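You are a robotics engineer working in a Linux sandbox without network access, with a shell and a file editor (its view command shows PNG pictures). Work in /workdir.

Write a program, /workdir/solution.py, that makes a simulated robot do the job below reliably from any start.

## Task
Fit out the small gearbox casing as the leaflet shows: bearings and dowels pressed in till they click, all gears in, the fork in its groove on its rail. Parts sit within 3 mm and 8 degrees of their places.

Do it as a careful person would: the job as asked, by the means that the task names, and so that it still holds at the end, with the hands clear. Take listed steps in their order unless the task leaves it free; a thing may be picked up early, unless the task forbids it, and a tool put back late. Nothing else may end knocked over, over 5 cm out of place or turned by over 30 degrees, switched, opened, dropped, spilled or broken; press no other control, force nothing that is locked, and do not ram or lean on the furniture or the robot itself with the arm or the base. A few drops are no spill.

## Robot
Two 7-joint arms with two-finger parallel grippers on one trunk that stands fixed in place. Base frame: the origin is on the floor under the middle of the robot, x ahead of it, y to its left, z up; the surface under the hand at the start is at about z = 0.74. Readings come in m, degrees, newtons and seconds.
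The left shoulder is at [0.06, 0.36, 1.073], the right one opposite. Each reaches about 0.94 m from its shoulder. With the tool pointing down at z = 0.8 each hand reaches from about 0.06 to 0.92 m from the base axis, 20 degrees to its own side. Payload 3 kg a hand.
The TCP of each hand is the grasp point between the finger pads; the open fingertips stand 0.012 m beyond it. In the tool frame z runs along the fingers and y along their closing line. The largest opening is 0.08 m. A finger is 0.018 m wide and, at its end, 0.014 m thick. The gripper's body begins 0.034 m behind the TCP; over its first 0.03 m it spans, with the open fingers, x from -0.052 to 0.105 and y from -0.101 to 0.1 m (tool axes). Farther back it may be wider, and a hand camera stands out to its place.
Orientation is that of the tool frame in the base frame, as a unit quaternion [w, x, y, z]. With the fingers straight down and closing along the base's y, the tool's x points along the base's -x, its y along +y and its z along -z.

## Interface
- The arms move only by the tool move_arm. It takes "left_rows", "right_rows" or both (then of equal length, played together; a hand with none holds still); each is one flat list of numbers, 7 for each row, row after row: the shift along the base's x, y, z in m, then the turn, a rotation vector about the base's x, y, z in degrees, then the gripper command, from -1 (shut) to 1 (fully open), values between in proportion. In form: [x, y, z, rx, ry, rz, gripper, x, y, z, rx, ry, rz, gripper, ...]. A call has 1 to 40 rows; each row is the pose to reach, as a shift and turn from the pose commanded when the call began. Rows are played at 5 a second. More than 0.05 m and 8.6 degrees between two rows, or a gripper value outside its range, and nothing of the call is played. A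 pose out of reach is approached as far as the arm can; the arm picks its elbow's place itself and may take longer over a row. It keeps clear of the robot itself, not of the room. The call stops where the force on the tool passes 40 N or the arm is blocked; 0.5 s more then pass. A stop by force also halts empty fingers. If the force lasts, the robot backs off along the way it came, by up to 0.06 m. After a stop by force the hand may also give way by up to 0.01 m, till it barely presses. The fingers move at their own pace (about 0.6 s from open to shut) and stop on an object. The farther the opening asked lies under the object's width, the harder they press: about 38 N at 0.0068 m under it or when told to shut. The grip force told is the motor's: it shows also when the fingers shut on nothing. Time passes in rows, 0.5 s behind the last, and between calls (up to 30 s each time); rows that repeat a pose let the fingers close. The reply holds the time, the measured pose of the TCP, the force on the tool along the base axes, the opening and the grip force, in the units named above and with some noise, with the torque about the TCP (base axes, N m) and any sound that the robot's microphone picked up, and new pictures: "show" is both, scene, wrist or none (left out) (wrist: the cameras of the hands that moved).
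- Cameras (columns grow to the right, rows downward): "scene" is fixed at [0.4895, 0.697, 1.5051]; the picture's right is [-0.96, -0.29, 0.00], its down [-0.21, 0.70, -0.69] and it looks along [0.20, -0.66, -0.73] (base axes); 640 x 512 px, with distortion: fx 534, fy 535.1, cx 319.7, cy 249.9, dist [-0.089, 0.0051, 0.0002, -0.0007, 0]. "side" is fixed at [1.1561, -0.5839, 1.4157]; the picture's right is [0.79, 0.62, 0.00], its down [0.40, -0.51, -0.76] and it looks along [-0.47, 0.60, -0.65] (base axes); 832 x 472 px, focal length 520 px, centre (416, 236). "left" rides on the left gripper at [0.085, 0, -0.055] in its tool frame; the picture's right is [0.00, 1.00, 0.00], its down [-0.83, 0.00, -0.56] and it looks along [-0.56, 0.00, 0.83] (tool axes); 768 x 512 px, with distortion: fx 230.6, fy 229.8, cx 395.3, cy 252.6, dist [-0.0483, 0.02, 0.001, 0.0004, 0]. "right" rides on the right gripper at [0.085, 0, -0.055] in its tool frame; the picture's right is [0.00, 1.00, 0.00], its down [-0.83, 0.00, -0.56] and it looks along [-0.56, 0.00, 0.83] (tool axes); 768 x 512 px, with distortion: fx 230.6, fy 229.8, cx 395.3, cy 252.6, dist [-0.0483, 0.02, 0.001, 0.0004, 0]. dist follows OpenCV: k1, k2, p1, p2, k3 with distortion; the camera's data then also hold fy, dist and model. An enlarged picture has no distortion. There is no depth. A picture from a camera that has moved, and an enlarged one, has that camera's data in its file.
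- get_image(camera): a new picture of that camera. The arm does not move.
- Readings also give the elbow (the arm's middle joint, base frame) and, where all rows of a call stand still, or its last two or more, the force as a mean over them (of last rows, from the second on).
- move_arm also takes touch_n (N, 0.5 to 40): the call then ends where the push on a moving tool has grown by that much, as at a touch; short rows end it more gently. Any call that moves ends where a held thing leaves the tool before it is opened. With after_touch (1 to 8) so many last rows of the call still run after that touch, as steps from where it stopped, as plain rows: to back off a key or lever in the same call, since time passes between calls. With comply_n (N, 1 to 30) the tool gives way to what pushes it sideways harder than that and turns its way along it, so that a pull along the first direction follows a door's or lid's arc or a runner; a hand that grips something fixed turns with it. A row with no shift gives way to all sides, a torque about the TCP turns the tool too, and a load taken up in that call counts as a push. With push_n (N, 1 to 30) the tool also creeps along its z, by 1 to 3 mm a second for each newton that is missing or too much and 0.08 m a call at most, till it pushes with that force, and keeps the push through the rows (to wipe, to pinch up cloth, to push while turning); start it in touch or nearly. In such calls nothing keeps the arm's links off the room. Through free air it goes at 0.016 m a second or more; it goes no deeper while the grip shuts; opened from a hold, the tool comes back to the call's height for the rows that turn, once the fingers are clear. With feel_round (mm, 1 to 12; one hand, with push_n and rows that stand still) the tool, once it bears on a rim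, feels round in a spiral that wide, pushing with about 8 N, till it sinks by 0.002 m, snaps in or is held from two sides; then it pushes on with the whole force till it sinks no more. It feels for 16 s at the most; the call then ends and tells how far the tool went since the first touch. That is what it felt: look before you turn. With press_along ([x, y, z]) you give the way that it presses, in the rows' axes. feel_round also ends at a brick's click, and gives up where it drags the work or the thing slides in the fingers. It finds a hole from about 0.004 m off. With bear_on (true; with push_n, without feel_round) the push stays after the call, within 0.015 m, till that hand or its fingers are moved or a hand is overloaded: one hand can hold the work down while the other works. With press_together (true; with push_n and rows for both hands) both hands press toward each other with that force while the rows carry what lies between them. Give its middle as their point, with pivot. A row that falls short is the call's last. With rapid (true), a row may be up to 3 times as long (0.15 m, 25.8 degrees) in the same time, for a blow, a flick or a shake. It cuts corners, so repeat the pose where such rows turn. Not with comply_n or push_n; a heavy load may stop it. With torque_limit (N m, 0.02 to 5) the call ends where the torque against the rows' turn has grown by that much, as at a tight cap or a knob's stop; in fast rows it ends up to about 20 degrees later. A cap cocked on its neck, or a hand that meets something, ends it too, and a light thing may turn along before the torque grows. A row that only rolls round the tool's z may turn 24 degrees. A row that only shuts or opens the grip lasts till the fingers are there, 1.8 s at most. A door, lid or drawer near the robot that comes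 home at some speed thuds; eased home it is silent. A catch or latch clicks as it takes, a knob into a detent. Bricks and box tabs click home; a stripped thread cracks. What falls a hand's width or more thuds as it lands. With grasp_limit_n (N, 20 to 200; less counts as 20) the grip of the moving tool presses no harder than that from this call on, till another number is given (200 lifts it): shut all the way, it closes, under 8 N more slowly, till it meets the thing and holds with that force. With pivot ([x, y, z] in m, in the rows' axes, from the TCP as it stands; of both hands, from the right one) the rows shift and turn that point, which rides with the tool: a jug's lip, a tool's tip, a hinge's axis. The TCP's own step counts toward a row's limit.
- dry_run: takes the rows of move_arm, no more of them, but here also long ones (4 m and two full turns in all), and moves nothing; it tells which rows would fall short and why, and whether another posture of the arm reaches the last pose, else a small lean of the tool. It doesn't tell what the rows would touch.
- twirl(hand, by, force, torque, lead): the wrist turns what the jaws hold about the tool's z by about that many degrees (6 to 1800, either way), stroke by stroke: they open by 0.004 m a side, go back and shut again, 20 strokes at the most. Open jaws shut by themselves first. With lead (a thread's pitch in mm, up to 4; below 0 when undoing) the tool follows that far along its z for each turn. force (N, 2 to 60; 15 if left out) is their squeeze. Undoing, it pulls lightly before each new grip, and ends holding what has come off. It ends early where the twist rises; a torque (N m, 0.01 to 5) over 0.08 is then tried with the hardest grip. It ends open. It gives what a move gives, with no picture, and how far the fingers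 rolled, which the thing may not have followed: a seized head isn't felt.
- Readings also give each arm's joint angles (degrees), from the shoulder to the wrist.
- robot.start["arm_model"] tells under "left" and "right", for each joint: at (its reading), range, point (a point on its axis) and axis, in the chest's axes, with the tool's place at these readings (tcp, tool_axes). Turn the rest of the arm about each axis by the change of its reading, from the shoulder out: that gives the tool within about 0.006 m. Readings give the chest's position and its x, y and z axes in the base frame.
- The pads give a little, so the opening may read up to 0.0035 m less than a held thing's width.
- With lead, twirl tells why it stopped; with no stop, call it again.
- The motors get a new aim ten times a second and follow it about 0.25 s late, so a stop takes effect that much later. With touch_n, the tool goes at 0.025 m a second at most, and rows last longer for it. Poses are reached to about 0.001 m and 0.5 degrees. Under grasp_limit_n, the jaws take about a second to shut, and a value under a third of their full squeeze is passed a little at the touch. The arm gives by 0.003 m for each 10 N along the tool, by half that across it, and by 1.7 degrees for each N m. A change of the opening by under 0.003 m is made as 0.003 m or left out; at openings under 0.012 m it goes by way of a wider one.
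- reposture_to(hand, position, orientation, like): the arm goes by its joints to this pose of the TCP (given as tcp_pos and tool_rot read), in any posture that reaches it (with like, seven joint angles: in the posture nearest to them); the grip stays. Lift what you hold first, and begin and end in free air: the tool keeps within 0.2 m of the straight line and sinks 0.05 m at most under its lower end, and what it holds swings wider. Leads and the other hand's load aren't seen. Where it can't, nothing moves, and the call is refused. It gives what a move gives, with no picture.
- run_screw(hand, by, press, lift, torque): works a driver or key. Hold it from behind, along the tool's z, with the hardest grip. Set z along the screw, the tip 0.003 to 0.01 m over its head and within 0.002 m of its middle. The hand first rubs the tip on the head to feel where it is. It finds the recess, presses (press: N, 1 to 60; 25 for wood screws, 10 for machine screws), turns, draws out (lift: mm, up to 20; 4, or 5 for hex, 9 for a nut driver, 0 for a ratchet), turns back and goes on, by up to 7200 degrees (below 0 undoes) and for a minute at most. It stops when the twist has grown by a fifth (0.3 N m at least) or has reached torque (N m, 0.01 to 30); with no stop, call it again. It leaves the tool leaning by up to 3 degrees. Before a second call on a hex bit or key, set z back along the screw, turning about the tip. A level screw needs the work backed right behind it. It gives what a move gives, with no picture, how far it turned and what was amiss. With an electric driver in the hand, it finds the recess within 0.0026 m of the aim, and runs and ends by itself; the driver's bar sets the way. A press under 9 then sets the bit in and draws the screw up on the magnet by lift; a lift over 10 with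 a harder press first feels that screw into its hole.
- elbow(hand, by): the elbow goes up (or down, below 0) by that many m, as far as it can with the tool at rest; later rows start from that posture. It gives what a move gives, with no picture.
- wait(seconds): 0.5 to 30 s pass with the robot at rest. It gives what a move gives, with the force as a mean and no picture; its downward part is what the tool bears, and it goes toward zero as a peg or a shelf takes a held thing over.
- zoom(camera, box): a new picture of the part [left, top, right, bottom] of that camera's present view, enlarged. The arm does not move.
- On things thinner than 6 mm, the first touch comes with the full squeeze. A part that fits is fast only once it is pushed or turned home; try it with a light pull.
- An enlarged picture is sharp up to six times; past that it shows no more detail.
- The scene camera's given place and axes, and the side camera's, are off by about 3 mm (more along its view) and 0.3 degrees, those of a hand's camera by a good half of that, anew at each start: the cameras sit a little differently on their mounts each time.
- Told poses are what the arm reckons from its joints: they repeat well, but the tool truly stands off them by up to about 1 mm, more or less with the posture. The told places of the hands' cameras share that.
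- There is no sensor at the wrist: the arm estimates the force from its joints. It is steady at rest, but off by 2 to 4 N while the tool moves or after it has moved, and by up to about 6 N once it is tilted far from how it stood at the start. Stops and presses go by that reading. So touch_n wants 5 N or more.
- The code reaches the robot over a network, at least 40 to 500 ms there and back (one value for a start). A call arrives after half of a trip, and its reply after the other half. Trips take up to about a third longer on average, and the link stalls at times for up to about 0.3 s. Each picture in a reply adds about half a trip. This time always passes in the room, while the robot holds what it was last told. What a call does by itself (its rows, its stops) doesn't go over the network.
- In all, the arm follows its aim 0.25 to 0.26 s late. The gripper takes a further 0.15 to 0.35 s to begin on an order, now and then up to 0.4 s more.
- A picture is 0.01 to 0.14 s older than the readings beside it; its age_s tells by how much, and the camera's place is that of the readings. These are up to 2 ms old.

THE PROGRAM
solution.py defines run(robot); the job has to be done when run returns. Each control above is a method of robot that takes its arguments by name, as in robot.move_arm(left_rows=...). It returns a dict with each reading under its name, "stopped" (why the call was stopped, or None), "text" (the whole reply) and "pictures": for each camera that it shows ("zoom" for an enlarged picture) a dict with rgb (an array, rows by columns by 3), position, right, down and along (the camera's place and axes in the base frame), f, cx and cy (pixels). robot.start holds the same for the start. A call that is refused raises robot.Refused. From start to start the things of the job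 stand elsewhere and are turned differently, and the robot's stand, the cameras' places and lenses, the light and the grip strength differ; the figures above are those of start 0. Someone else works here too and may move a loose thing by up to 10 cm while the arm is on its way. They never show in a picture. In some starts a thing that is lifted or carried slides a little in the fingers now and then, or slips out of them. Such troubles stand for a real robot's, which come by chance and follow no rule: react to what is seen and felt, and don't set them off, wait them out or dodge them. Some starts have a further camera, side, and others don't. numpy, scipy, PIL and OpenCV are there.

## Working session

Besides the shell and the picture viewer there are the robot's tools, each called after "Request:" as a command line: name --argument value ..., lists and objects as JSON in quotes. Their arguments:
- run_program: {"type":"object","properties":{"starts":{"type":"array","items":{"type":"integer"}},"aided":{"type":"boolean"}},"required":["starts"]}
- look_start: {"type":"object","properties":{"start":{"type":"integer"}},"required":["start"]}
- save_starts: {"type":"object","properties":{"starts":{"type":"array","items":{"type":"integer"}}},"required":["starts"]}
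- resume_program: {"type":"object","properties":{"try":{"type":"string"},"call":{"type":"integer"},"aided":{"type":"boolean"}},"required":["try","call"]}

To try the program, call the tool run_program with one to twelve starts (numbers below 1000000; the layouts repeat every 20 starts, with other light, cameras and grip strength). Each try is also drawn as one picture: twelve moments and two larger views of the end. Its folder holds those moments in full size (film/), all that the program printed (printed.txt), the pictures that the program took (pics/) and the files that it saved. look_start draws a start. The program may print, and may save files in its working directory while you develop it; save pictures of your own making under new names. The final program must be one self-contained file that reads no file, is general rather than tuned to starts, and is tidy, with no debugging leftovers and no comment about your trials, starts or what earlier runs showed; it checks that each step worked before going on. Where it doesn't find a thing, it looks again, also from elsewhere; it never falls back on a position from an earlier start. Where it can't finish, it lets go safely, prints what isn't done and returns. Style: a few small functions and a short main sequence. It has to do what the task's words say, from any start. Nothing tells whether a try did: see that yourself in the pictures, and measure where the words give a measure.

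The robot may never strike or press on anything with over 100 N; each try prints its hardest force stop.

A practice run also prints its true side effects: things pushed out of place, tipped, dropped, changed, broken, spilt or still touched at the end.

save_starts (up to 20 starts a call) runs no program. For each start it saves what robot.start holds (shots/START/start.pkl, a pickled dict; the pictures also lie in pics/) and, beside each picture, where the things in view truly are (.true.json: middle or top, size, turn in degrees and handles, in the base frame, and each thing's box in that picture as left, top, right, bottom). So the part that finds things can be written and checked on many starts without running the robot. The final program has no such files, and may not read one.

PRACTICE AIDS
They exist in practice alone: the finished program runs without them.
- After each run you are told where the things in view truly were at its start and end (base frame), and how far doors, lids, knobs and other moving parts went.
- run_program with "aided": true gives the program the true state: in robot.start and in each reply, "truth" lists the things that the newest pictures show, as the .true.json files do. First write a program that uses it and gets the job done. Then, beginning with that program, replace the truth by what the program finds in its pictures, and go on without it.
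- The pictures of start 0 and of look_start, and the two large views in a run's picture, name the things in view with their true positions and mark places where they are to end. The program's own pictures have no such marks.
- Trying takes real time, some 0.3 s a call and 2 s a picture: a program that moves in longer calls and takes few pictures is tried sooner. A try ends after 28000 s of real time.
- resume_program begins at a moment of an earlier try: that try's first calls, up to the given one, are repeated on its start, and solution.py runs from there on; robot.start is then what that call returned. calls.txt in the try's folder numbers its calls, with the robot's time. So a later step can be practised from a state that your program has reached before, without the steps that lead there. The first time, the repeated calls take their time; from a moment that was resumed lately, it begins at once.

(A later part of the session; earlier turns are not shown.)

View /workdir/m1.png

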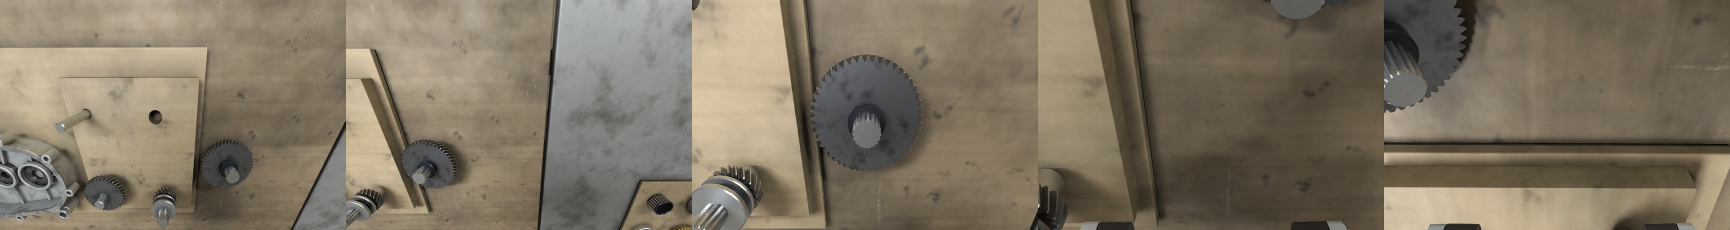

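```bash
cd /workdir; ls; wc src/*.py; cat src/a_vision.py
```

```text
__pycache__
ba.py
ba2.py
ccal.py
dev.py
ds.py
dv.py
fcal.py
fix.pkl
lib0.py
m1.png
m2.png
mont.py
mount19.npy
mount19b.npy
pcal.py
pics
runs
shots
solution.py
src
start0
t1.py
t2.py
tab.py
tdet.py
tomo.py
  218  1363 10042 src/a_vision.py
   80   786  5299 src/b_models.py
  153  1000  8213 src/c_detect.py
  451  3149 23554 total
"""Fits out the small gearbox casing. Lengths are in mm and angles in degrees, in the base frame."""
import itertools

import cv2
import numpy as np
from scipy.spatial.transform import Rotation

UP = np.array([0.0, 0.0, 1.0])
CAMERA_AT = np.array([85.0, 0.0, -55.0])
CAMERA_AXES = np.array([[0, 1, 0], [-0.82693, 0, -0.56231], [-0.56231, 0, 0.82693]])


def unit(v):
    return v / np.maximum(np.linalg.norm(v, axis=-1, keepdims=True), 1e-9)


def turn(rotvec):
    return Rotation.from_rotvec(np.array(rotvec, float), degrees=True).as_matrix()


class Pose:
    """A rigid placement; calling it maps local points to the outer frame."""

    def __init__(self, pos=(0, 0, 0), rot=np.eye(3)):
        self.pos, self.rot = np.array(pos, float), np.array(rot, float)

    def __call__(self, pts):
        return np.asarray(pts, float) @ self.rot.T + self.pos

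    def __mul__(self, other):
        return Pose(self(other.pos), self.rot @ other.rot)

    def inv(self):
        return Pose(-self.pos @ self.rot, self.rot.T)

    def shifted(self, by):
        return Pose(self.pos + by, self.rot)

    @property
    def axis(self):
        return self.rot[:, 2]

    @property
    def tilt(self):
        return float(np.degrees(np.arccos(np.clip(self.rot[2, 2], -1, 1))))


def circle(r, z, weight=1, dark=0, x=0, y=0):
    """Edge samples: rows of point, tangent, weight and dark side (1 inside, -1 outside, 0 either)."""
    a = np.linspace(0, 2 * np.pi, int(np.clip(3 * r, 16, 64)), endpoint=False)
    c, s, one = np.cos(a), np.sin(a), np.ones_like(a)
    return np.c_[x + r * c, y + r * s, z * one, -s, c, 0 * a, weight * one, dark * one]


def line(a, b, weight=1, dark=0):
    a, b = np.array(a, float), np.array(b, float)
    n = max(1, round(np.linalg.norm(b - a) / 2))
    return np.c_[a + np.outer((np.arange(n) + 0.5) / n, b - a), np.tile([*unit(b - a), weight, dark], (n, 1))]


def placed(edges, pose):
    return np.c_[pose(edges[:, :3]), edges[:, 3:6] @ pose.rot.T, edges[:, 6:]]


def contrast(change, dark):
    """How much a change of log colour looks like an edge with that dark side."""
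    r, g, b = change[..., 0], change[..., 1], change[..., 2]
    mean = (r + g + b) / 3
    return np.sqrt(mean ** 2 + (r - g) ** 2 + (b - g) ** 2) * (mean * dark >= 0)


class View:
    """A picture without distortion and the camera that took it."""

    def __init__(self, picture, eye_fix=np.zeros(3)):
        self.rgb = np.ascontiguousarray(picture['rgb'])
        self.f, self.centre = picture['f'], np.array([picture['cx'], picture['cy']])
        self.axes = Rotation.from_matrix([picture[k] for k in ('right', 'down', 'along')]).as_matrix()
        rot = self.axes.T @ CAMERA_AXES
        self.tool = Pose(1000 * np.array(picture['position']) - rot @ CAMERA_AT, rot)
        self.eye = self.tool(CAMERA_AT + eye_fix)
        self.log = np.log(self.rgb.astype(np.float32) + 20)
        self.blurs = {}

    def project(self, pts):
        q = (pts - self.eye) @ self.axes.T
        return (self.centre + self.f * q[..., :2] / np.maximum(q[..., 2:], 1)).astype(np.float32)

    def scale(self, point):
        """Pixels for each mm at that point."""
        return self.f / max((point - self.eye) @ self.axes[2], 1)

    def shows(self, pts):
        uv = self.project(pts)
        return np.all((uv > 3) & (uv < np.array(self.rgb.shape[1::-1]) - 4), axis=-1)

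    def ground_point(self, uv, z):
        ray = np.append((np.array(uv) - self.centre) / self.f, 1) @ self.axes
        return self.eye + ray * (z - self.eye[2]) / min(ray[2], -1e-3)

    def blurred(self, sigma):
        level = max(0, round(2 * np.log2(sigma / 0.8)))
        if level not in self.blurs:
            self.blurs[level] = cv2.GaussianBlur(self.log, (0, 0), 0.8 * 2 ** (level / 2))
        return self.blurs[level]

    def colours(self):
        """How grey, red and bronze each pixel is, as against the wood around."""
        r, g, b = cv2.split(cv2.GaussianBlur(np.log(self.rgb.astype(np.float32) + 3), (0, 0), 1.2))
        warm = r - b - np.percentile((r - b)[::4, ::4], 70)
        red = np.clip((r - 2 * g + b - 0.3) / 0.3, 0, 1)
        return {'grey': np.clip((-warm - 0.13) / 0.15, 0, 1), 'red': red,
                'bronze': np.clip((g - b - np.median((g - b)[::4, ::4]) - 0.3) / 0.3, 0, 1) * (1 - red)}

    def sample(self, image, pts):
        return cv2.remap(image, self.project(pts), None, cv2.INTER_LINEAR, borderMode=cv2.BORDER_REPLICATE)

    def find_edges(self, edges, reach):
        """For each edge sample: the way across it, how far off the picture's edge lies, and its clearness."""
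        pts, tangents = edges[:, :3], edges[:, 3:6]
        across = unit(np.cross(pts - self.eye, tangents))
        scale = self.scale(pts.mean(0))
        step = max(reach / 5, 0.5 / scale)
        offsets = np.arange(-12, 13) * step
        blurred = self.blurred(0.8 * step * scale)
        rays = pts[:, None] + offsets[:, None] * across[:, None]
        profile = sum(self.sample(blurred, rays + k * tangents[:, None]) for k in (-0.4, 0, 0.4)) / 3
        slope = contrast(profile[:, 2:] - profile[:, :-2], edges[:, 7:])
        before, here, after = slope[:, :-2], slope[:, 1:-1], slope[:, 2:]
        clear = here / (here + 0.06) * (here >= before) * (here >= after)
        best = np.arange(len(pts)), (clear * np.exp(-0.5 * (offsets[2:-2] / (6 * step)) ** 2)).argmax(1)
        nudge = 0.5 * (before - after)[best] / np.minimum((before - 2 * here + after)[best], -1e-6)
        return across, offsets[2:-2][best[1]] + step * np.clip(nudge, -1, 1), clear[best]

    def sweep(self, edges, reach):
        """The shift across the line of sight, within reach, that lays the edge samples best on the picture."""
        middle = edges[:, :3].mean(0)
        step = max(reach / 10, 0.3)
        sight = unit(middle - self.eye)
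        side = unit(np.cross(self.axes[1], sight))
        shifts = np.mgrid[-reach:reach + 0.01:step, -reach:reach + 0.01:step].reshape(2, -1).T
        shifts = shifts @ np.array([side, np.cross(sight, side)])
        across = step * 0.8 * unit(np.cross(edges[:, :3] - self.eye, edges[:, 3:6]))
        blurred = self.blurred(0.6 * step * self.scale(middle))
        pts = edges[:, :3] + shifts[:, None]
        slope = contrast(self.sample(blurred, pts + across) - self.sample(blurred, pts - across), edges[:, 7])
        return shifts[(slope / (slope + 0.25) @ edges[:, 6]).argmax()]

    def visible(self, shape, pose, screens=()):
        """The shape's edge samples that are in the picture and not behind one of the screens."""
        edges = placed(shape.outline(pose.inv()(self.eye)), pose)
        edges = edges[self.shows(edges[:, :3])]
        for screen, at in screens:
            edges = edges[~screen.hides(at.inv()(edges[:, :3]), at.inv()(self.eye))]
        return edges


class Shape:
    """Upright cylinders (radius, foot, top, edge weight, x, y) with further edges drawn on them."""

    def __init__(self, solids, marks=(), dark=0):
        self.solids = np.array([(*s, 0, 0)[:6] for s in solids], float)
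        self.dark = dark
        rims = [circle(r, z, w, 0, x, y) for r, *ends, w, x, y in self.solids if w for z in ends]
        self.edges = np.vstack([*rims, *marks])
        self.height = self.solids[:, 2].max()
        self.skin = np.vstack([circle(r, z, x=x, y=y)[:, :3] for r, foot, top, _, x, y in self.solids
                               for z in np.linspace(foot, top, 2 + int((top - foot) / 6))])

    def hides(self, pts, eye):
        r, foot, top, _, x, y = self.solids.T[:, :, None]
        dx, dy, dz = (eye - pts).T + 1e-9
        px, py = pts[:, 0] - x, pts[:, 1] - y
        one, other = (foot + 0.1 - pts[:, 2]) / dz, (top - 0.1 - pts[:, 2]) / dz
        enter, leave = np.maximum(np.minimum(one, other), 0), np.minimum(np.maximum(one, other), 1)
        t = np.clip(-(px * dx + py * dy) / (dx * dx + dy * dy), enter, leave)
        return ((enter < leave) & (np.hypot(px + t * dx, py + t * dy) < r - 0.15)).any(0)

    def outline(self, eye):
        edges = [self.edges]
        for r, foot, top, weight, x, y in self.solids:
            away = np.hypot(eye[0] - x, eye[1] - y)
            if weight and away > r and top - foot > 3:
                for side in (-1, 1):
                    a = np.arctan2(eye[1] - y, eye[0] - x) + side * np.arccos(r / away)
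                    at = x + r * np.cos(a), y + r * np.sin(a)
                    edges.append(line((*at, foot), (*at, top), weight, side * self.dark))
        edges = np.vstack(edges)
        return edges[~self.hides(edges[:, :3], eye)]


def fit(views, shape, pose, spread, frame=None, screens=(), reaches=(1.2, 0.7, 0.4, 0.3)):
    """Refines a pose on the pictures' edges; spread says how far it may be off along and about the frame's axes.

    Returns the pose and the share of the shape's edges that the pictures bear out.
    """
    frame = frame or Pose(pose((0, 0, shape.height / 2)))
    now, x = pose, np.zeros(6)
    for reach in reaches:
        rows = []
        for view in views:
            edges = view.visible(shape, now, screens)
            if len(edges) > 5:
                across, off, clear = view.find_edges(edges, reach)
                lever = np.radians(np.cross(edges[:, :3] - frame.pos, across))
                slopes = np.c_[across @ frame.rot, lever @ frame.rot]
                blur = max(0.5 * reach, 0.7 / view.scale(frame.pos))
                rows.append(np.c_[slopes, off + slopes @ x, clear, edges[:, 6], blur / edges[:, 6]])
        if not rows:
            return pose, 0
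        rows = np.vstack(rows)
        slopes, (off, clear, weight, slack) = rows[:, :6], rows[:, 6:].T
        for _ in range(5):
            agree = clear / (1 + ((off - slopes @ x) / slack) ** 2)
            weighted = slopes.T * agree / (2 * slack) ** 2
            x = np.linalg.solve(weighted @ slopes + np.diag(1 / np.square(spread)), weighted @ off)
        now = frame * Pose(x[:3], turn(x[3:])) * frame.inv() * pose
    return now, float(agree @ weight / weight.sum())
```

```bash
cd /workdir; cat src/b_models.py src/c_detect.py
```

```text
class Fork(Shape):
    """The selector fork: a hub, and a two-pronged plate that points along x."""

    HALF = [(8.5, 6.2), (23.5, 11), (34.5, 20), (50, 20), (50, 15.5), (46.5, 13.3), (37, 13.3), (28.5, 6), (28.5, 0)]
    UNDER, OVER = 12.6, 17.6

    def __init__(self):
        plate = [(r, self.UNDER, self.OVER, 0, x, k * y) for r, x, y in
                 ((6, 14, 0), (7.5, 21, 0), (3, 29, 11), (3, 35, 15.5), (3, 41, 16.6), (3, 47, 17)) for k in (1, -1)]
        corners = self.HALF + [(x, -y) for x, y in self.HALF[-2::-1]]
        self.rim = np.vstack([line((*a, 0), (*b, 0)) for a, b in zip(corners, corners[1:])])
        super().__init__([(10.35, 0.85, 27.1, 1)] + plate,
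                         [circle(6.2, 28.1), circle(5.3, 27, dark=1), placed(self.rim, Pose(self.OVER * UP))])

    def outline(self, eye):
        facing = (np.cross(UP, self.rim[:, 3:6]) * (eye - self.rim[:, :3])).sum(1) > 0
        under = placed(self.rim[facing], Pose(self.UNDER * UP))
        return np.vstack([super().outline(eye), under[~self.hides(under[:, :3], eye)]])


class Kind:
    """A kind of part: its shape, a ring of points that shows its colour, and the tilts at which it can rest."""

    def __init__(self, name, shape, colour, core, usual, tilts, two_way=False):
        self.name, self.shape, self.colour, self.tilts, self.two_way = name, shape, colour, tilts, two_way
        self.usual = usual
        self.core = np.vstack([circle(r, z, x=x)[::3, :3] for r, z, x in [(*c, 0)[:3] for c in core]])
        self.rim = shape.skin[np.hypot(*shape.skin[:, :2].T).argmax()]


BIG_BEARING = Kind('red bearing', Shape([(19.96, 0.8, 11, 0.6)], [
    circle(16.5, 11.1), circle(12, 11.25), circle(8.5, 11.25), circle(19.2, 12, 0.6)]),
    'red', [(14.2, 11.2)], 0.62, (0, 22, 45), True)
SMALL_BEARING = Kind('small bearing', Shape([(15.95, 0.7, 9, 0.6)], [
    circle(13, 9.05, dark=1), circle(9, 9.25, dark=-1), circle(6, 9.25), circle(15.2, 10.05, 0.6)]),
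    'grey', [(11, 9.2)], 0.6, (0, 22, 45), True)
MAGNET = Kind('ring magnet', Shape([(10.93, 0.8, 9.25, 1)], [circle(4.4, 9.25)], dark=1),
              'grey', [(8, 10)], 0.64, (0, 30), True)
REVERSE_GEAR = Kind('reverse gear', Shape([(17, 0, 12, 0.3)], [
    circle(13, 12, dark=-1), circle(7.9, 12, dark=1), circle(5.3, 12)]), 'grey', [(10.5, 12)], 0.68, (0, 22, 45), True)
WHEEL = Kind('final drive wheel', Shape([
    (8.1, 0, 19, 1), (11.5, 19, 22.5, 1), (39.3, 23.8, 37.9, 0.3), (12.95, 38.6, 47.2, 1), (9.03, 48.5, 70.5, 0.7)],
    [circle(8.15, 72, 0.7)]), 'grey', [(20, 37), (34, 37)], 0.53, (0, 18, 38))
LAYSHAFT = Kind('layshaft', Shape([
    (5.6, 0, 19, 1), (7.5, 19, 22, 0), (13, 22.5, 39, 0.3), (29.3, 42.5, 53.1, 0.3), (6.97, 53.8, 74.4, 1)],
    [circle(6.15, 75.7)]), 'grey', [(13, 52), (24, 52)], 0.51, (0, 20, 60))
DRIVE_SHAFT = Kind('drive shaft', Shape([
    (5.6, 0, 19, 1), (8.5, 19, 39, 1), (16.9, 39, 53.9, 0.3), (9, 54, 59, 0), (17.95, 59.5, 62.9, 1),
    (12.5, 63, 72, 0.5), (17.95, 71.9, 75.1, 1), (7.47, 76.5, 100.5, 0.7)], [circle(6.65, 101.8, 0.7)]),
    'grey', [(12, 74), (3, 62), (3, 90)], 0.44, (0, 86))
FORK = Kind('selector fork', Fork(), 'bronze', [(7, 26), (5, 16, 20), (1, 16, 26)], 0.55, (0, 18, 34))
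RAIL = Kind('selector rail', Shape([(5, 1, 88.9, 1)], [circle(3.9, 0), circle(3.9, 90.4)]), 'grey', [(2, 89)], 0.5, (0,), True)
DOWEL = Kind('dowel', Shape([(4.9, 0.95, 21.05, 1)], [circle(3.9, 0), circle(3.9, 22)], dark=1),
             'grey', [(2, 6), (2, 16)], 0.55, (0, 90), True)
KINDS = [BIG_BEARING, SMALL_BEARING, MAGNET, REVERSE_GEAR, WHEEL, LAYSHAFT, DRIVE_SHAFT, FORK, RAIL, DOWEL]

# The casing's frame lies on the table under the middle bearing seat, with y toward the big seat.
TABLE_Z = 740.0
BIG_SEAT, MIDDLE_SEAT, THIRD_SEAT = (0, 51.9), (0, -0.05), (0, -46.15)
RAIL_BOSS, POST, PIN = (0, -88.2), (34.03, -46.2), (-42.95, -22.1)
NEAR_BOSS, FAR_BOSS = (-55.95, -104.15), (62.15, 85.7)
LUGS = [(-75.8, -17.8), (-64, 42.35), (-40.3, 97.55), (17.15, 110.4), (69.6, 8.3), (71.4, -52.3), (36, -102.05),
        (-17.4, -119.2), (-59.4, -74.75)]
WALL = [(-71, -25), (-66, 10), (-58, 55), (-45, 82), (-20, 100), (5, 105), (28, 96), (45, 75), (53, 45), (60, 0),
        (66, -35), (58, -62), (30, -98), (10, -116), (-8, -118), (-25, -104), (-56, -66), (-68, -45)]
SEATS = [(BIG_SEAT, 20.25), (MIDDLE_SEAT, 16.27), (THIRD_SEAT, 16.27)]
CASING = Shape(
    [(9.5, 12, 71.3, 0, *RAIL_BOSS), (8, 12, 60.4, 0, *POST), (4.8, 60, 78, 0, *POST), (3.6, 28, 40, 0, *PIN)]
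    + [(9.5, 12, 55.2, 0, *at) for at in (NEAR_BOSS, FAR_BOSS)] + [(6.5, 12, 55.5, 0, *at) for at in LUGS]
    + [(r + 4, 20, 36, 0, *at) for at, r in SEATS],
    [circle(r, z, weight, dark, *at) for places, z, outer, inner in (
        (LUGS, 55.65, 6.55, 3.1), ([NEAR_BOSS, FAR_BOSS], 55.3, 9.45, 5.33), ([RAIL_BOSS], 71.35, 9.5, 5.25))
     for at in places for r, weight, dark in ((outer, 0.7, 0), (inner, 1, 1))]
    + [circle(r + more, 36.2, weight, 0, *at) for at, r in SEATS for more, weight in ((0, 0.8), (4.05, 0.5))]
    + [circle(4.05, 78.6, 1, 0, *POST), circle(2.9, 40.25, 1, 0, *PIN)])
# The board and what is fixed on it: x and y limits, and the height of the top.
FIXTURES = [(-165, 95, -325, 315, 12), (-135, 65, 135, 305, 33), (-140, -50, -295, -255, 20),
            (50.5, 59.5, -284.5, -275.5, 26)]


def in_casing(pts, margin=0):
    """Which of these points of the casing's frame lie within its wall, seen from above."""
    corners = np.array(WALL, float)
    sides = unit(np.roll(corners, -1, 0) - corners)
    offsets = pts[..., None, :2] - corners
    return (sides[:, 0] * offsets[..., 1] - sides[:, 1] * offsets[..., 0] < margin).all(-1)


def ground(casing, pts):
    """The height of what is fixed under these points."""
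    local = casing.inv()(pts)
    x, y = local[..., 0], local[..., 1]
    height = 20.0 * in_casing(local)
    for x0, x1, y0, y1, top in FIXTURES:
        height = np.maximum(height, top * ((x0 <= x) & (x <= x1) & (y0 <= y) & (y <= y1)))
    return casing.pos[2] + height


def find_casing(view):
    """The casing's pose from its grey outline and then its edges, and how well the picture bears it out."""
    cells = np.mgrid[-300:301:2, -340:341:2]
    middle = view.ground_point(np.array(view.rgb.shape[1::-1]) / 2, TABLE_Z + 50)
    plane = middle + np.stack([*cells, 0 * cells[0]], -1)
    grey = view.sample(view.colours()['grey'], plane) * view.shows(plane)
    patch = np.stack([*np.mgrid[-150:151:2, -150:151:2], np.zeros((151, 151))], -1)
    tries = []
    for yaw in range(-180, 180, 5):
        local = patch @ turn(yaw * UP)
        template = (2.0 * in_casing(local, 3) - in_casing(local, 25)).astype(np.float32)
        _, score, _, (j, i) = cv2.minMaxLoc(cv2.matchTemplate(grey, template, cv2.TM_CCORR))
        tries.append((score, yaw, plane[i + 75, j + 75] - 50 * UP))
    results = []
    for _, yaw, pos in sorted(tries, key=lambda t: -t[0])[:5]:
        pose = Pose(pos, turn(yaw * UP))
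        pose = pose.shifted(view.sweep(view.visible(CASING, pose), 10))
        results.append(fit([view], CASING, pose, (6, 6, 3, 0.2, 0.2, 4), reaches=(3, 2, 1.4, 1, 0.7)))
    return max(results, key=lambda r: r[1])


class Part:
    """A part where it was seen; a score near 1 is as good a match as is usual for its kind."""

    def __init__(self, kind, pose, score=1.0):
        self.kind, self.pose, self.score = kind, pose, score
        self.middle = pose(kind.core.mean(0))

    def covers(self, other, eye):
        """Whether this part stands in the same place of a picture as the other."""
        pts = other.pose(other.kind.core)
        behind = self.pose.inv()(pts + 150 * unit(pts - eye))
        return self.kind.shape.hides(behind, self.pose.inv()(eye)).mean() > 0.4


class Finder:
    """Looks for loose parts in one picture: spots by colour, coarse poses by edge direction, then a fit."""

    CELL, SPAN = 1.2, 12

    def __init__(self, view, casing):
        self.view, self.casing, self.colours = view, casing, view.colours()
        middle = view.ground_point(np.array(view.rgb.shape[1::-1]) / 2, casing.pos[2] + 20)
        self.shrink = 1 / (self.CELL * view.scale(middle))
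        log = cv2.GaussianBlur(self.small(view.log), (0, 0), 0.6)
        gx, gy = cv2.Sobel(log, -1, 1, 0, scale=0.25), cv2.Sobel(log, -1, 0, 1, scale=0.25)
        slopes = np.array([contrast(gx * np.cos(a) + gy * np.sin(a), 0) for a in np.arange(8) * np.pi / 8])
        self.busy = (slopes / (slopes + 0.25)).max(0)
        layers = [cv2.GaussianBlur(cv2.dilate(self.busy * (s / (slopes.max(0) + 1e-6)) ** 4, np.ones((2, 2))),
                                   (0, 0), 0.7) for s in slopes]
        layers = np.array(layers) - 0.5 * np.mean(layers, 0)
        layers = np.concatenate([layers, [self.small(c) for c in self.colours.values()]])
        padded = np.pad(layers, ((0, 0), (self.SPAN, self.SPAN), (self.SPAN, self.SPAN)))
        self.windows = np.lib.stride_tricks.sliding_window_view(padded, (2 * self.SPAN + 1,) * 2, (1, 2))

    def small(self, image):
        return cv2.resize(image, None, fx=self.shrink, fy=self.shrink, interpolation=cv2.INTER_AREA)

    def spots(self, colour):
        mask = self.small(self.colours[colour])
        mask = mask * np.clip(cv2.GaussianBlur(self.busy, (0, 0), 8) / 0.15, 0, 1) ** 2
        spots = []
        for sigma, least in ((16, 0.4), (7, 0.25), (2.5, 0.3)):
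            level = cv2.GaussianBlur(mask, (0, 0), sigma)
            peaks = (level == cv2.dilate(level, np.ones((15, 15)))) & (level > least)
            for v, u in np.argwhere(peaks):
                if all(np.hypot(u - a, v - b) > 8 for a, b in spots):
                    spots.append((u, v))
        return np.array(spots).reshape(-1, 2) / self.shrink

    def guesses(self, kind, spot):
        """The resting poses that put the part's coloured core on that spot."""
        near = self.view.ground_point(spot, self.casing.pos[2] + 20)
        levels = set(np.round(ground(self.casing, near + 18 * circle(1, 0)[::4, :3]), 1))
        if max(levels) > self.casing.pos[2] + 15:
            levels.add(round(self.casing.pos[2] + 12, 1))
        core = kind.core.mean(0)
        for tilt in kind.tilts:
            reach = kind.rim[0] if kind is FORK else np.sin(np.radians(tilt)) * kind.shape.height / 2
            count = max(8, int(reach)) if tilt or kind is FORK else 1
            for yaw in np.arange(count) * 360 / count:
                rot = turn(yaw * UP) @ turn((0, tilt, 0))
                rise = (rot @ core)[2] - (kind.shape.skin @ rot[2]).min()
                for level in levels:
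                    yield Pose(self.view.ground_point(spot, level + rise) - rot @ core, rot)

    def match(self, kind, pose):
        """Slides a guess over the picture; returns its best score and pose."""
        view, core = self.view, pose(kind.core)
        if not view.shows(core).all():
            return 0, pose
        u, v = (view.project(core) * self.shrink).astype(int).T
        filled = self.windows[8 + list(self.colours).index(kind.colour), v, u].mean(0)
        if filled.max() < 0.5:
            return 0, pose
        edges = view.visible(kind.shape, pose)
        uv = view.project(edges[:, :3])
        along = view.project(edges[:, :3] + edges[:, 3:6]) - uv
        layer = np.round(np.arctan2(along[:, 0], -along[:, 1]) / np.pi * 8).astype(int) % 8
        u, v = (uv * self.shrink).astype(int).T
        weight = np.sqrt(edges[:, 6]).astype(np.float32)
        score = np.tensordot(weight / weight.sum(), self.windows[layer, v, u], 1) * np.minimum(filled / 0.7, 1)
        shift = np.array(np.unravel_index(score.argmax(), score.shape)[::-1]) - self.SPAN
        middle = core.mean(0)
        moved = view.ground_point(view.project(middle) + shift / self.shrink, middle[2])
        return score.max(), pose.shifted(moved - middle)

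    def confirm(self, kind, pose):
        """Fits a matched pose and scores it by its edges, its colour and how much of it is in the picture."""
        view = self.view
        pose, quality = fit([view], kind.shape, pose, (3, 3, 3, 5, 5, 5), reaches=(1.8, 1.2, 0.8))
        filled = view.sample(self.colours[kind.colour], pose(kind.core)[None]).mean()
        whole = view.shows(pose(kind.shape.skin)).mean()
        return Part(kind, pose, quality / kind.usual * min(filled / 0.7, 1) * whole ** 2)

    def parts(self, kinds, inside=False):
        """The parts of those kinds that are seen; with inside, those over the casing as well."""
        found = []
        for colour in {kind.colour for kind in kinds}:
            for spot in self.spots(colour):
                rim, foot = (self.casing.inv()(self.view.ground_point(spot, self.casing.pos[2] + z)) for z in (55, 25))
                over = colour == 'grey' and (in_casing(rim, 4) or in_casing(foot))
                if over and not inside or np.abs(foot[:2]).max() > 640:
                    continue
                for kind in (k for k in kinds if k.colour == colour):
                    matches = sorted((self.match(kind, p) for p in self.guesses(kind, spot)), key=lambda m: -m[0])
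                    found += [self.confirm(kind, pose) for score, pose in matches[:2]
                              if score > max(0.17, 0.85 * matches[0][0])]
        kept = []
        for part in sorted(found, key=lambda p: -(p.score - 0.6) * np.sqrt(len(p.kind.shape.edges))):
            if part.score > 0.65 and not any(other.covers(part, self.view.eye) for other in kept):
                kept.append(part)
        return kept
```

```bash
cd /workdir; cat lib0.py dev.py ds.py fcal.py
```

```text
import numpy as np, cv2
from scipy.spatial.transform import Rotation as Rot
DOWN=np.diag([-1.,1,-1])
def rv(v): return Rot.from_rotvec(v,degrees=True).as_matrix()
def rz(d): return rv([0,0,d])
def ori(yaw,tilt=(0,0)): return rv([*tilt,0])@rz(yaw)@DOWN
def split(R,near):
    z=R[:,2]; ax=np.cross([0,0,-1.],z); s=np.linalg.norm(ax); t=ax/max(s,1e-9)*np.degrees(np.arctan2(s,-z[2]))
    Q=rv(-t)@R@DOWN; yaw=np.degrees(np.arctan2(Q[1,0],Q[0,0])); return near+(yaw-near+180)%360-180,t[:2]
def pitch(yaw,a):
    "tilt about the closing axis; a>0 lifts the camera side"
    return (rz(yaw)@[0,a,0])[:2]
class Arm:
    def __init__(s,robot,side):
        s.robot,s.side=robot,side; s.g=1; s.yaw=0; s.read(robot.start); s.g=s.w/0.04-1
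        s.P=robot.start['pictures'].get(side) or robot.get_image(camera=side)['pictures'][side]
    def read(s,r):
        s.r=r; s.p=np.array(r[s.side+'_tcp_pos']); w,x,y,z=r[s.side+'_tool_rot']; s.R=Rot.from_quat([x,y,z,w]).as_matrix()
        s.yaw,s.tilt=split(s.R,s.yaw)
        s.F=np.array(r[s.side+'_ft_force']); s.w=r[s.side+'_grip_width']; s.q=r[s.side+'_joint angles']; return r
    def go(s,p=None,yaw=None,tilt=None,w=None,step=0.04,hold=0,**k):
        p=s.p if p is None else np.array(p,float); yaw=s.yaw if yaw is None else yaw; tilt=s.tilt if tilt is None else np.array(tilt,float)
        if w is not None: s.g=float(np.clip(w/0.04-1,-1,1))
        if abs(yaw-s.yaw)>150: s.go((p+s.p)/2,(yaw+s.yaw)/2,(tilt+s.tilt)/2)
        d=p-s.p; n=int(max(1,np.ceil(np.linalg.norm(d)/step),np.ceil(np.hypot(yaw-s.yaw,np.linalg.norm(tilt-s.tilt))/7.5)))
        rows=[[*(d*t),*Rot.from_matrix(ori(s.yaw+(yaw-s.yaw)*t,s.tilt+(tilt-s.tilt)*t)@s.R.T).as_rotvec(degrees=True),s.g] for t in np.arange(1,n+1)/n]; rows+=[rows[-1]]*hold
        r=s.read(s.robot.move_arm(**{s.side+'_rows':[float(x) for r in rows for x in r]},**k))
        pass
        return r
    def grip(s,w,n=1,**k):
        s.g=float(np.clip(w/0.04-1,-1,1)); return s.read(s.robot.move_arm(**{s.side+'_rows':[0,0,0,0,0,0,s.g]*n},**k))
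    def cam(s):
        c=s.p+s.R@[0.085,0,-0.055]; M=np.array([[0,1,0],[-.8268,0,-.5625],[-.5625,0,.8268]])@s.R.T
        return c,M
    def camto(s,c,yaw,tilt=(0,0),**k): return s.go(np.array(c)-ori(yaw,tilt)@[0.085,0,-0.055],yaw,tilt,hold=1,**k)
    def zoom(s,pt,size):
        P=s.P; c,M=s.cam(); q=M@(np.array(pt)-c)
        u,v=P['cx']+P['f']*q[0]/q[2],P['cy']+P['f']*q[1]/q[2]; h=max(size/2*P['f']/q[2],42.7)
        return s.robot.zoom(camera=s.side,box=[float(x) for x in(max(0,u-1.5*h),max(0,v-h),min(768,u+1.5*h),min(512,v+h))])['pictures']['zoom']
    def say(s,t=''):
        print(t,'t',s.r['clock'],'p',np.round(s.p*1000,1),'yaw %.1f'%s.yaw,'tilt',np.round(s.tilt,1),'F',s.F,'w',s.w,'gf',s.r[s.side+'_grasp_force'],'q',s.q, extra(s.r))
def extra(r):
    return [l for l in r['text'].split('\n') if not l.startswith(('clock','left_','right_','chest','right joints','left joints'))]

def tr(r,name,near=(0,0)):
    t=min((t for t in r['truth'] if t['name'].startswith(name)),key=lambda t:np.linalg.norm(np.array(t['centre'][:2])-near[:2])); return t['centre'],t['tilt'],t['yaw']
def s(A,t): print(t,np.round(A.p*1000,1),A.F,A.w,[e[:50].replace('stopped in row','row').replace(' hand): the force on the tool','') for e in extra(A.r) if not e.startswith('stops so')])
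import sys,pickle,glob; sys.path.insert(0,'/workdir')
exec(''.join(open(f).read() for f in sorted(glob.glob('/workdir/src/[a-d]_*.py'))))
import ds
F={k:v+[-.5,.1,-.2] for k,v in pickle.load(open('/workdir/fix.pkl','rb')).items()}; F[13,'left']=np.array([.36,-1.13,-2.07])
S=(0,4,9,15,1,5,7,8,11,13,16,17,18)
_N={'ring magnet':'magnet','final drive wheel':'wheel','two-gear layshaft':'layshaft','reverse gear':'reverse gear','grooved drive shaft':'drive shaft','bronze selector fork':'fork','selector rail':'rail','red-sealed bearing':'red bearing','small sealed bearing':'small bearing','locating dowel':'dowel'}
KIND={'magnet':MAGNET,'wheel':WHEEL,'layshaft':LAYSHAFT,'reverse gear':REVERSE_GEAR,'drive shaft':DRIVE_SHAFT,'fork':FORK,'rail':RAIL,'red bearing':BIG_BEARING,'small bearing':SMALL_BEARING,'dowel':DOWEL}; NAME=_N; SHAPES={k:v.shape for k,v in KIND.items()}
def mid(kind,p): return p([20,0,14] if kind is FORK else [0,0,kind.shape.height/2])
def truepose(t):
    k=NAME[t['name']]; c=np.array(t['centre'])*1000; h=t['size'][2]*1000
    if k=='fork': R=turn([0,0,t['yaw']+180])@turn([0,t['tilt'],0]); return Pose(c-R@[20,0,14],R)
    R=turn([0,0,t['yaw']])@turn([t['tilt'],0,0]); return Pose(c-R@[0,0,h/2],R)
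def draw(v,E,im=None,col=(0,255,0)):
    im=v.rgb.copy() if im is None else im
    for u in v.project(E[:,:3]): cv2.circle(im,tuple((u*16).astype(int).tolist()),20,col,-1,cv2.LINE_AA,4)
    return im
def instances(kind):
    for s in S:
        L=ds.load(s)['log']
        for i,e in enumerate(L):
            if e['tag']=='wide' and NAME[e['t']['name']]==kind and not(s==17 and kind=='wheel'): yield s,e['t'],[View(ds.pic(x),F[s,x['side']]) for x in L[i:i+3]]
import glob,pickle,cv2,numpy as np
def load(start,run='*'):
    d=[x for x in sorted(glob.glob(f'/workdir/runs/{run}_start{start}')) if glob.glob(x+'/log.pkl')][0]
    D=pickle.load(open(d+'/log.pkl','rb')); fs=sorted(glob.glob(d+'/pics/*_zoom.png')); assert len(fs)==len(D['log'])
    for e,f in zip(D['log'],fs): e['file']=f
    D['dir']=d; return D
def pic(e):
    P=dict(e['P']); P['rgb']=cv2.imread(e['file'])[:,:,::-1].copy(); return P
def mont(ims,n,s=1,out='/workdir/m1.png'):
    ims=[cv2.resize(i,None,fx=s,fy=s,interpolation=cv2.INTER_AREA) for i in ims]
    h=max(i.shape[0] for i in ims); w=max(i.shape[1] for i in ims)
    M=np.zeros((h*((len(ims)+n-1)//n),w*n,3),np.uint8)
    for k,i in enumerate(ims): M[k//n*h:k//n*h+i.shape[0],k%n*w:k%n*w+i.shape[1]]=i if i.ndim==3 else i[...,None]
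    cv2.imwrite(out,M[:,:,::-1])
import sys,pickle; sys.path.insert(0,'src')
from a_vision import *
import ds
from scipy.optimize import least_squares
S=(0,4,9,15,1,5,7,8,11,13,16,17,18)
V=[(s,e['side'],View(ds.pic(e))) for s in S for e in ds.load(s)['log'] if e['tag']=='fingers']
def back(v,uv,ax,val):
    d=np.r_[(np.array(uv)-v.centre)/v.f,1]@CAMERA_AXES; return CAMERA_AT+d*(val-CAMERA_AT[ax])/d[ax]
v=V[4][2]
segs=np.array([[back(v,(90,181),0,8.8),back(v,(56,248),0,8.8)],[back(v,(64,258),2,-6.5),back(v,(94,312),2,-6.5)],[back(v,(102,316),2,-6.5),back(v,(143,315),2,-6.5)],[back(v,(108,169.5),0,8.8),back(v,(156,170),0,8.8)]])
segs=np.array([[[11.06, 48.25, 5.93], [11.14, 48.2, -6.1]], [[9.96, 46.92, -6.98], [-5.0, 46.86, -7.03]], [[-6.08, 45.88, -6.7], [-5.76, 39.16, -6.68]], [[11.02, 46.3, 8.21], [10.95, 38.25, 8.02]]]); segs=CAMERA_AT+(segs-CAMERA_AT)*76.2/73.9
def edges(segs):
    E=[];I=[]
    for k,(a,b) in enumerate(segs):
        for m in (1,-1):
            t=np.linspace(0,1,8)[:,None]; p=(a+(b-a)*t)*[1,m,1]; E.append(np.c_[p,np.tile([*unit((b-a)*[1,m,1]),1,-m*(1,1,1,-1)[k]],(8,1))]); I+=[(k,m,x) for x in t[:,0]]
    return np.vstack(E),np.array(I)
for it in range(4):
    E,I=edges(segs); F=[];Rs=[]
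    for s,side,v in V:
        W=placed(E,v.tool); A=[];b=[]
        for m in (1,-1):
            G=W[I[:,1]==m]; d=unit(G[:,:3].mean(0)-v.eye); A.append(np.eye(3)-np.outer(d,d)); b.append(v.sweep(G,6))
        sh=np.linalg.lstsq(np.vstack(A),np.hstack(b),rcond=None)[0]
        for reach in (.6,.4,.3,.3):
            N,o,c=v.find_edges(W+np.r_[sh,[0]*5],reach); w=c/(1+(o/reach*2)**2)
            sh=sh+np.linalg.lstsq(N*w[:,None],o*w,rcond=None)[0]
        F.append(-sh@v.tool.rot); Rs.append(o)
    F=np.array(F); Rs=np.array(Rs); N=N@v.tool.rot; med=np.median(Rs,0)
    for k in range(4):
        m=I[:,0]==k; sg=np.sign((N[m]*np.c_[0*I[m,1]+1,I[m,1],0*I[m,1]+1])@N[m][0]); c=np.polyfit(I[m,2],med[m]*sg,1)
        segs[k,0]+=N[m][0]*c[1]; segs[k,1]+=N[m][0]*(c[0]+c[1])
    segs-=F.mean(0)*[1,0,1]
    print(np.round(F.mean(0),2),np.round(F.std(0),2),np.median(np.abs(Rs)),np.mean(np.abs(Rs)>.3))
print(segs.round(2).tolist())
for i in range(0,len(V),4): print(V[i][0],V[i][1],F[i].round(2),F[i+3].round(2),V[i+1][1],F[i+1].round(2),F[i+2].round(2))
pickle.dump({(V[i][0],V[i][1]):F[i] for i in range(len(V))},open('fix.pkl','wb'))
```

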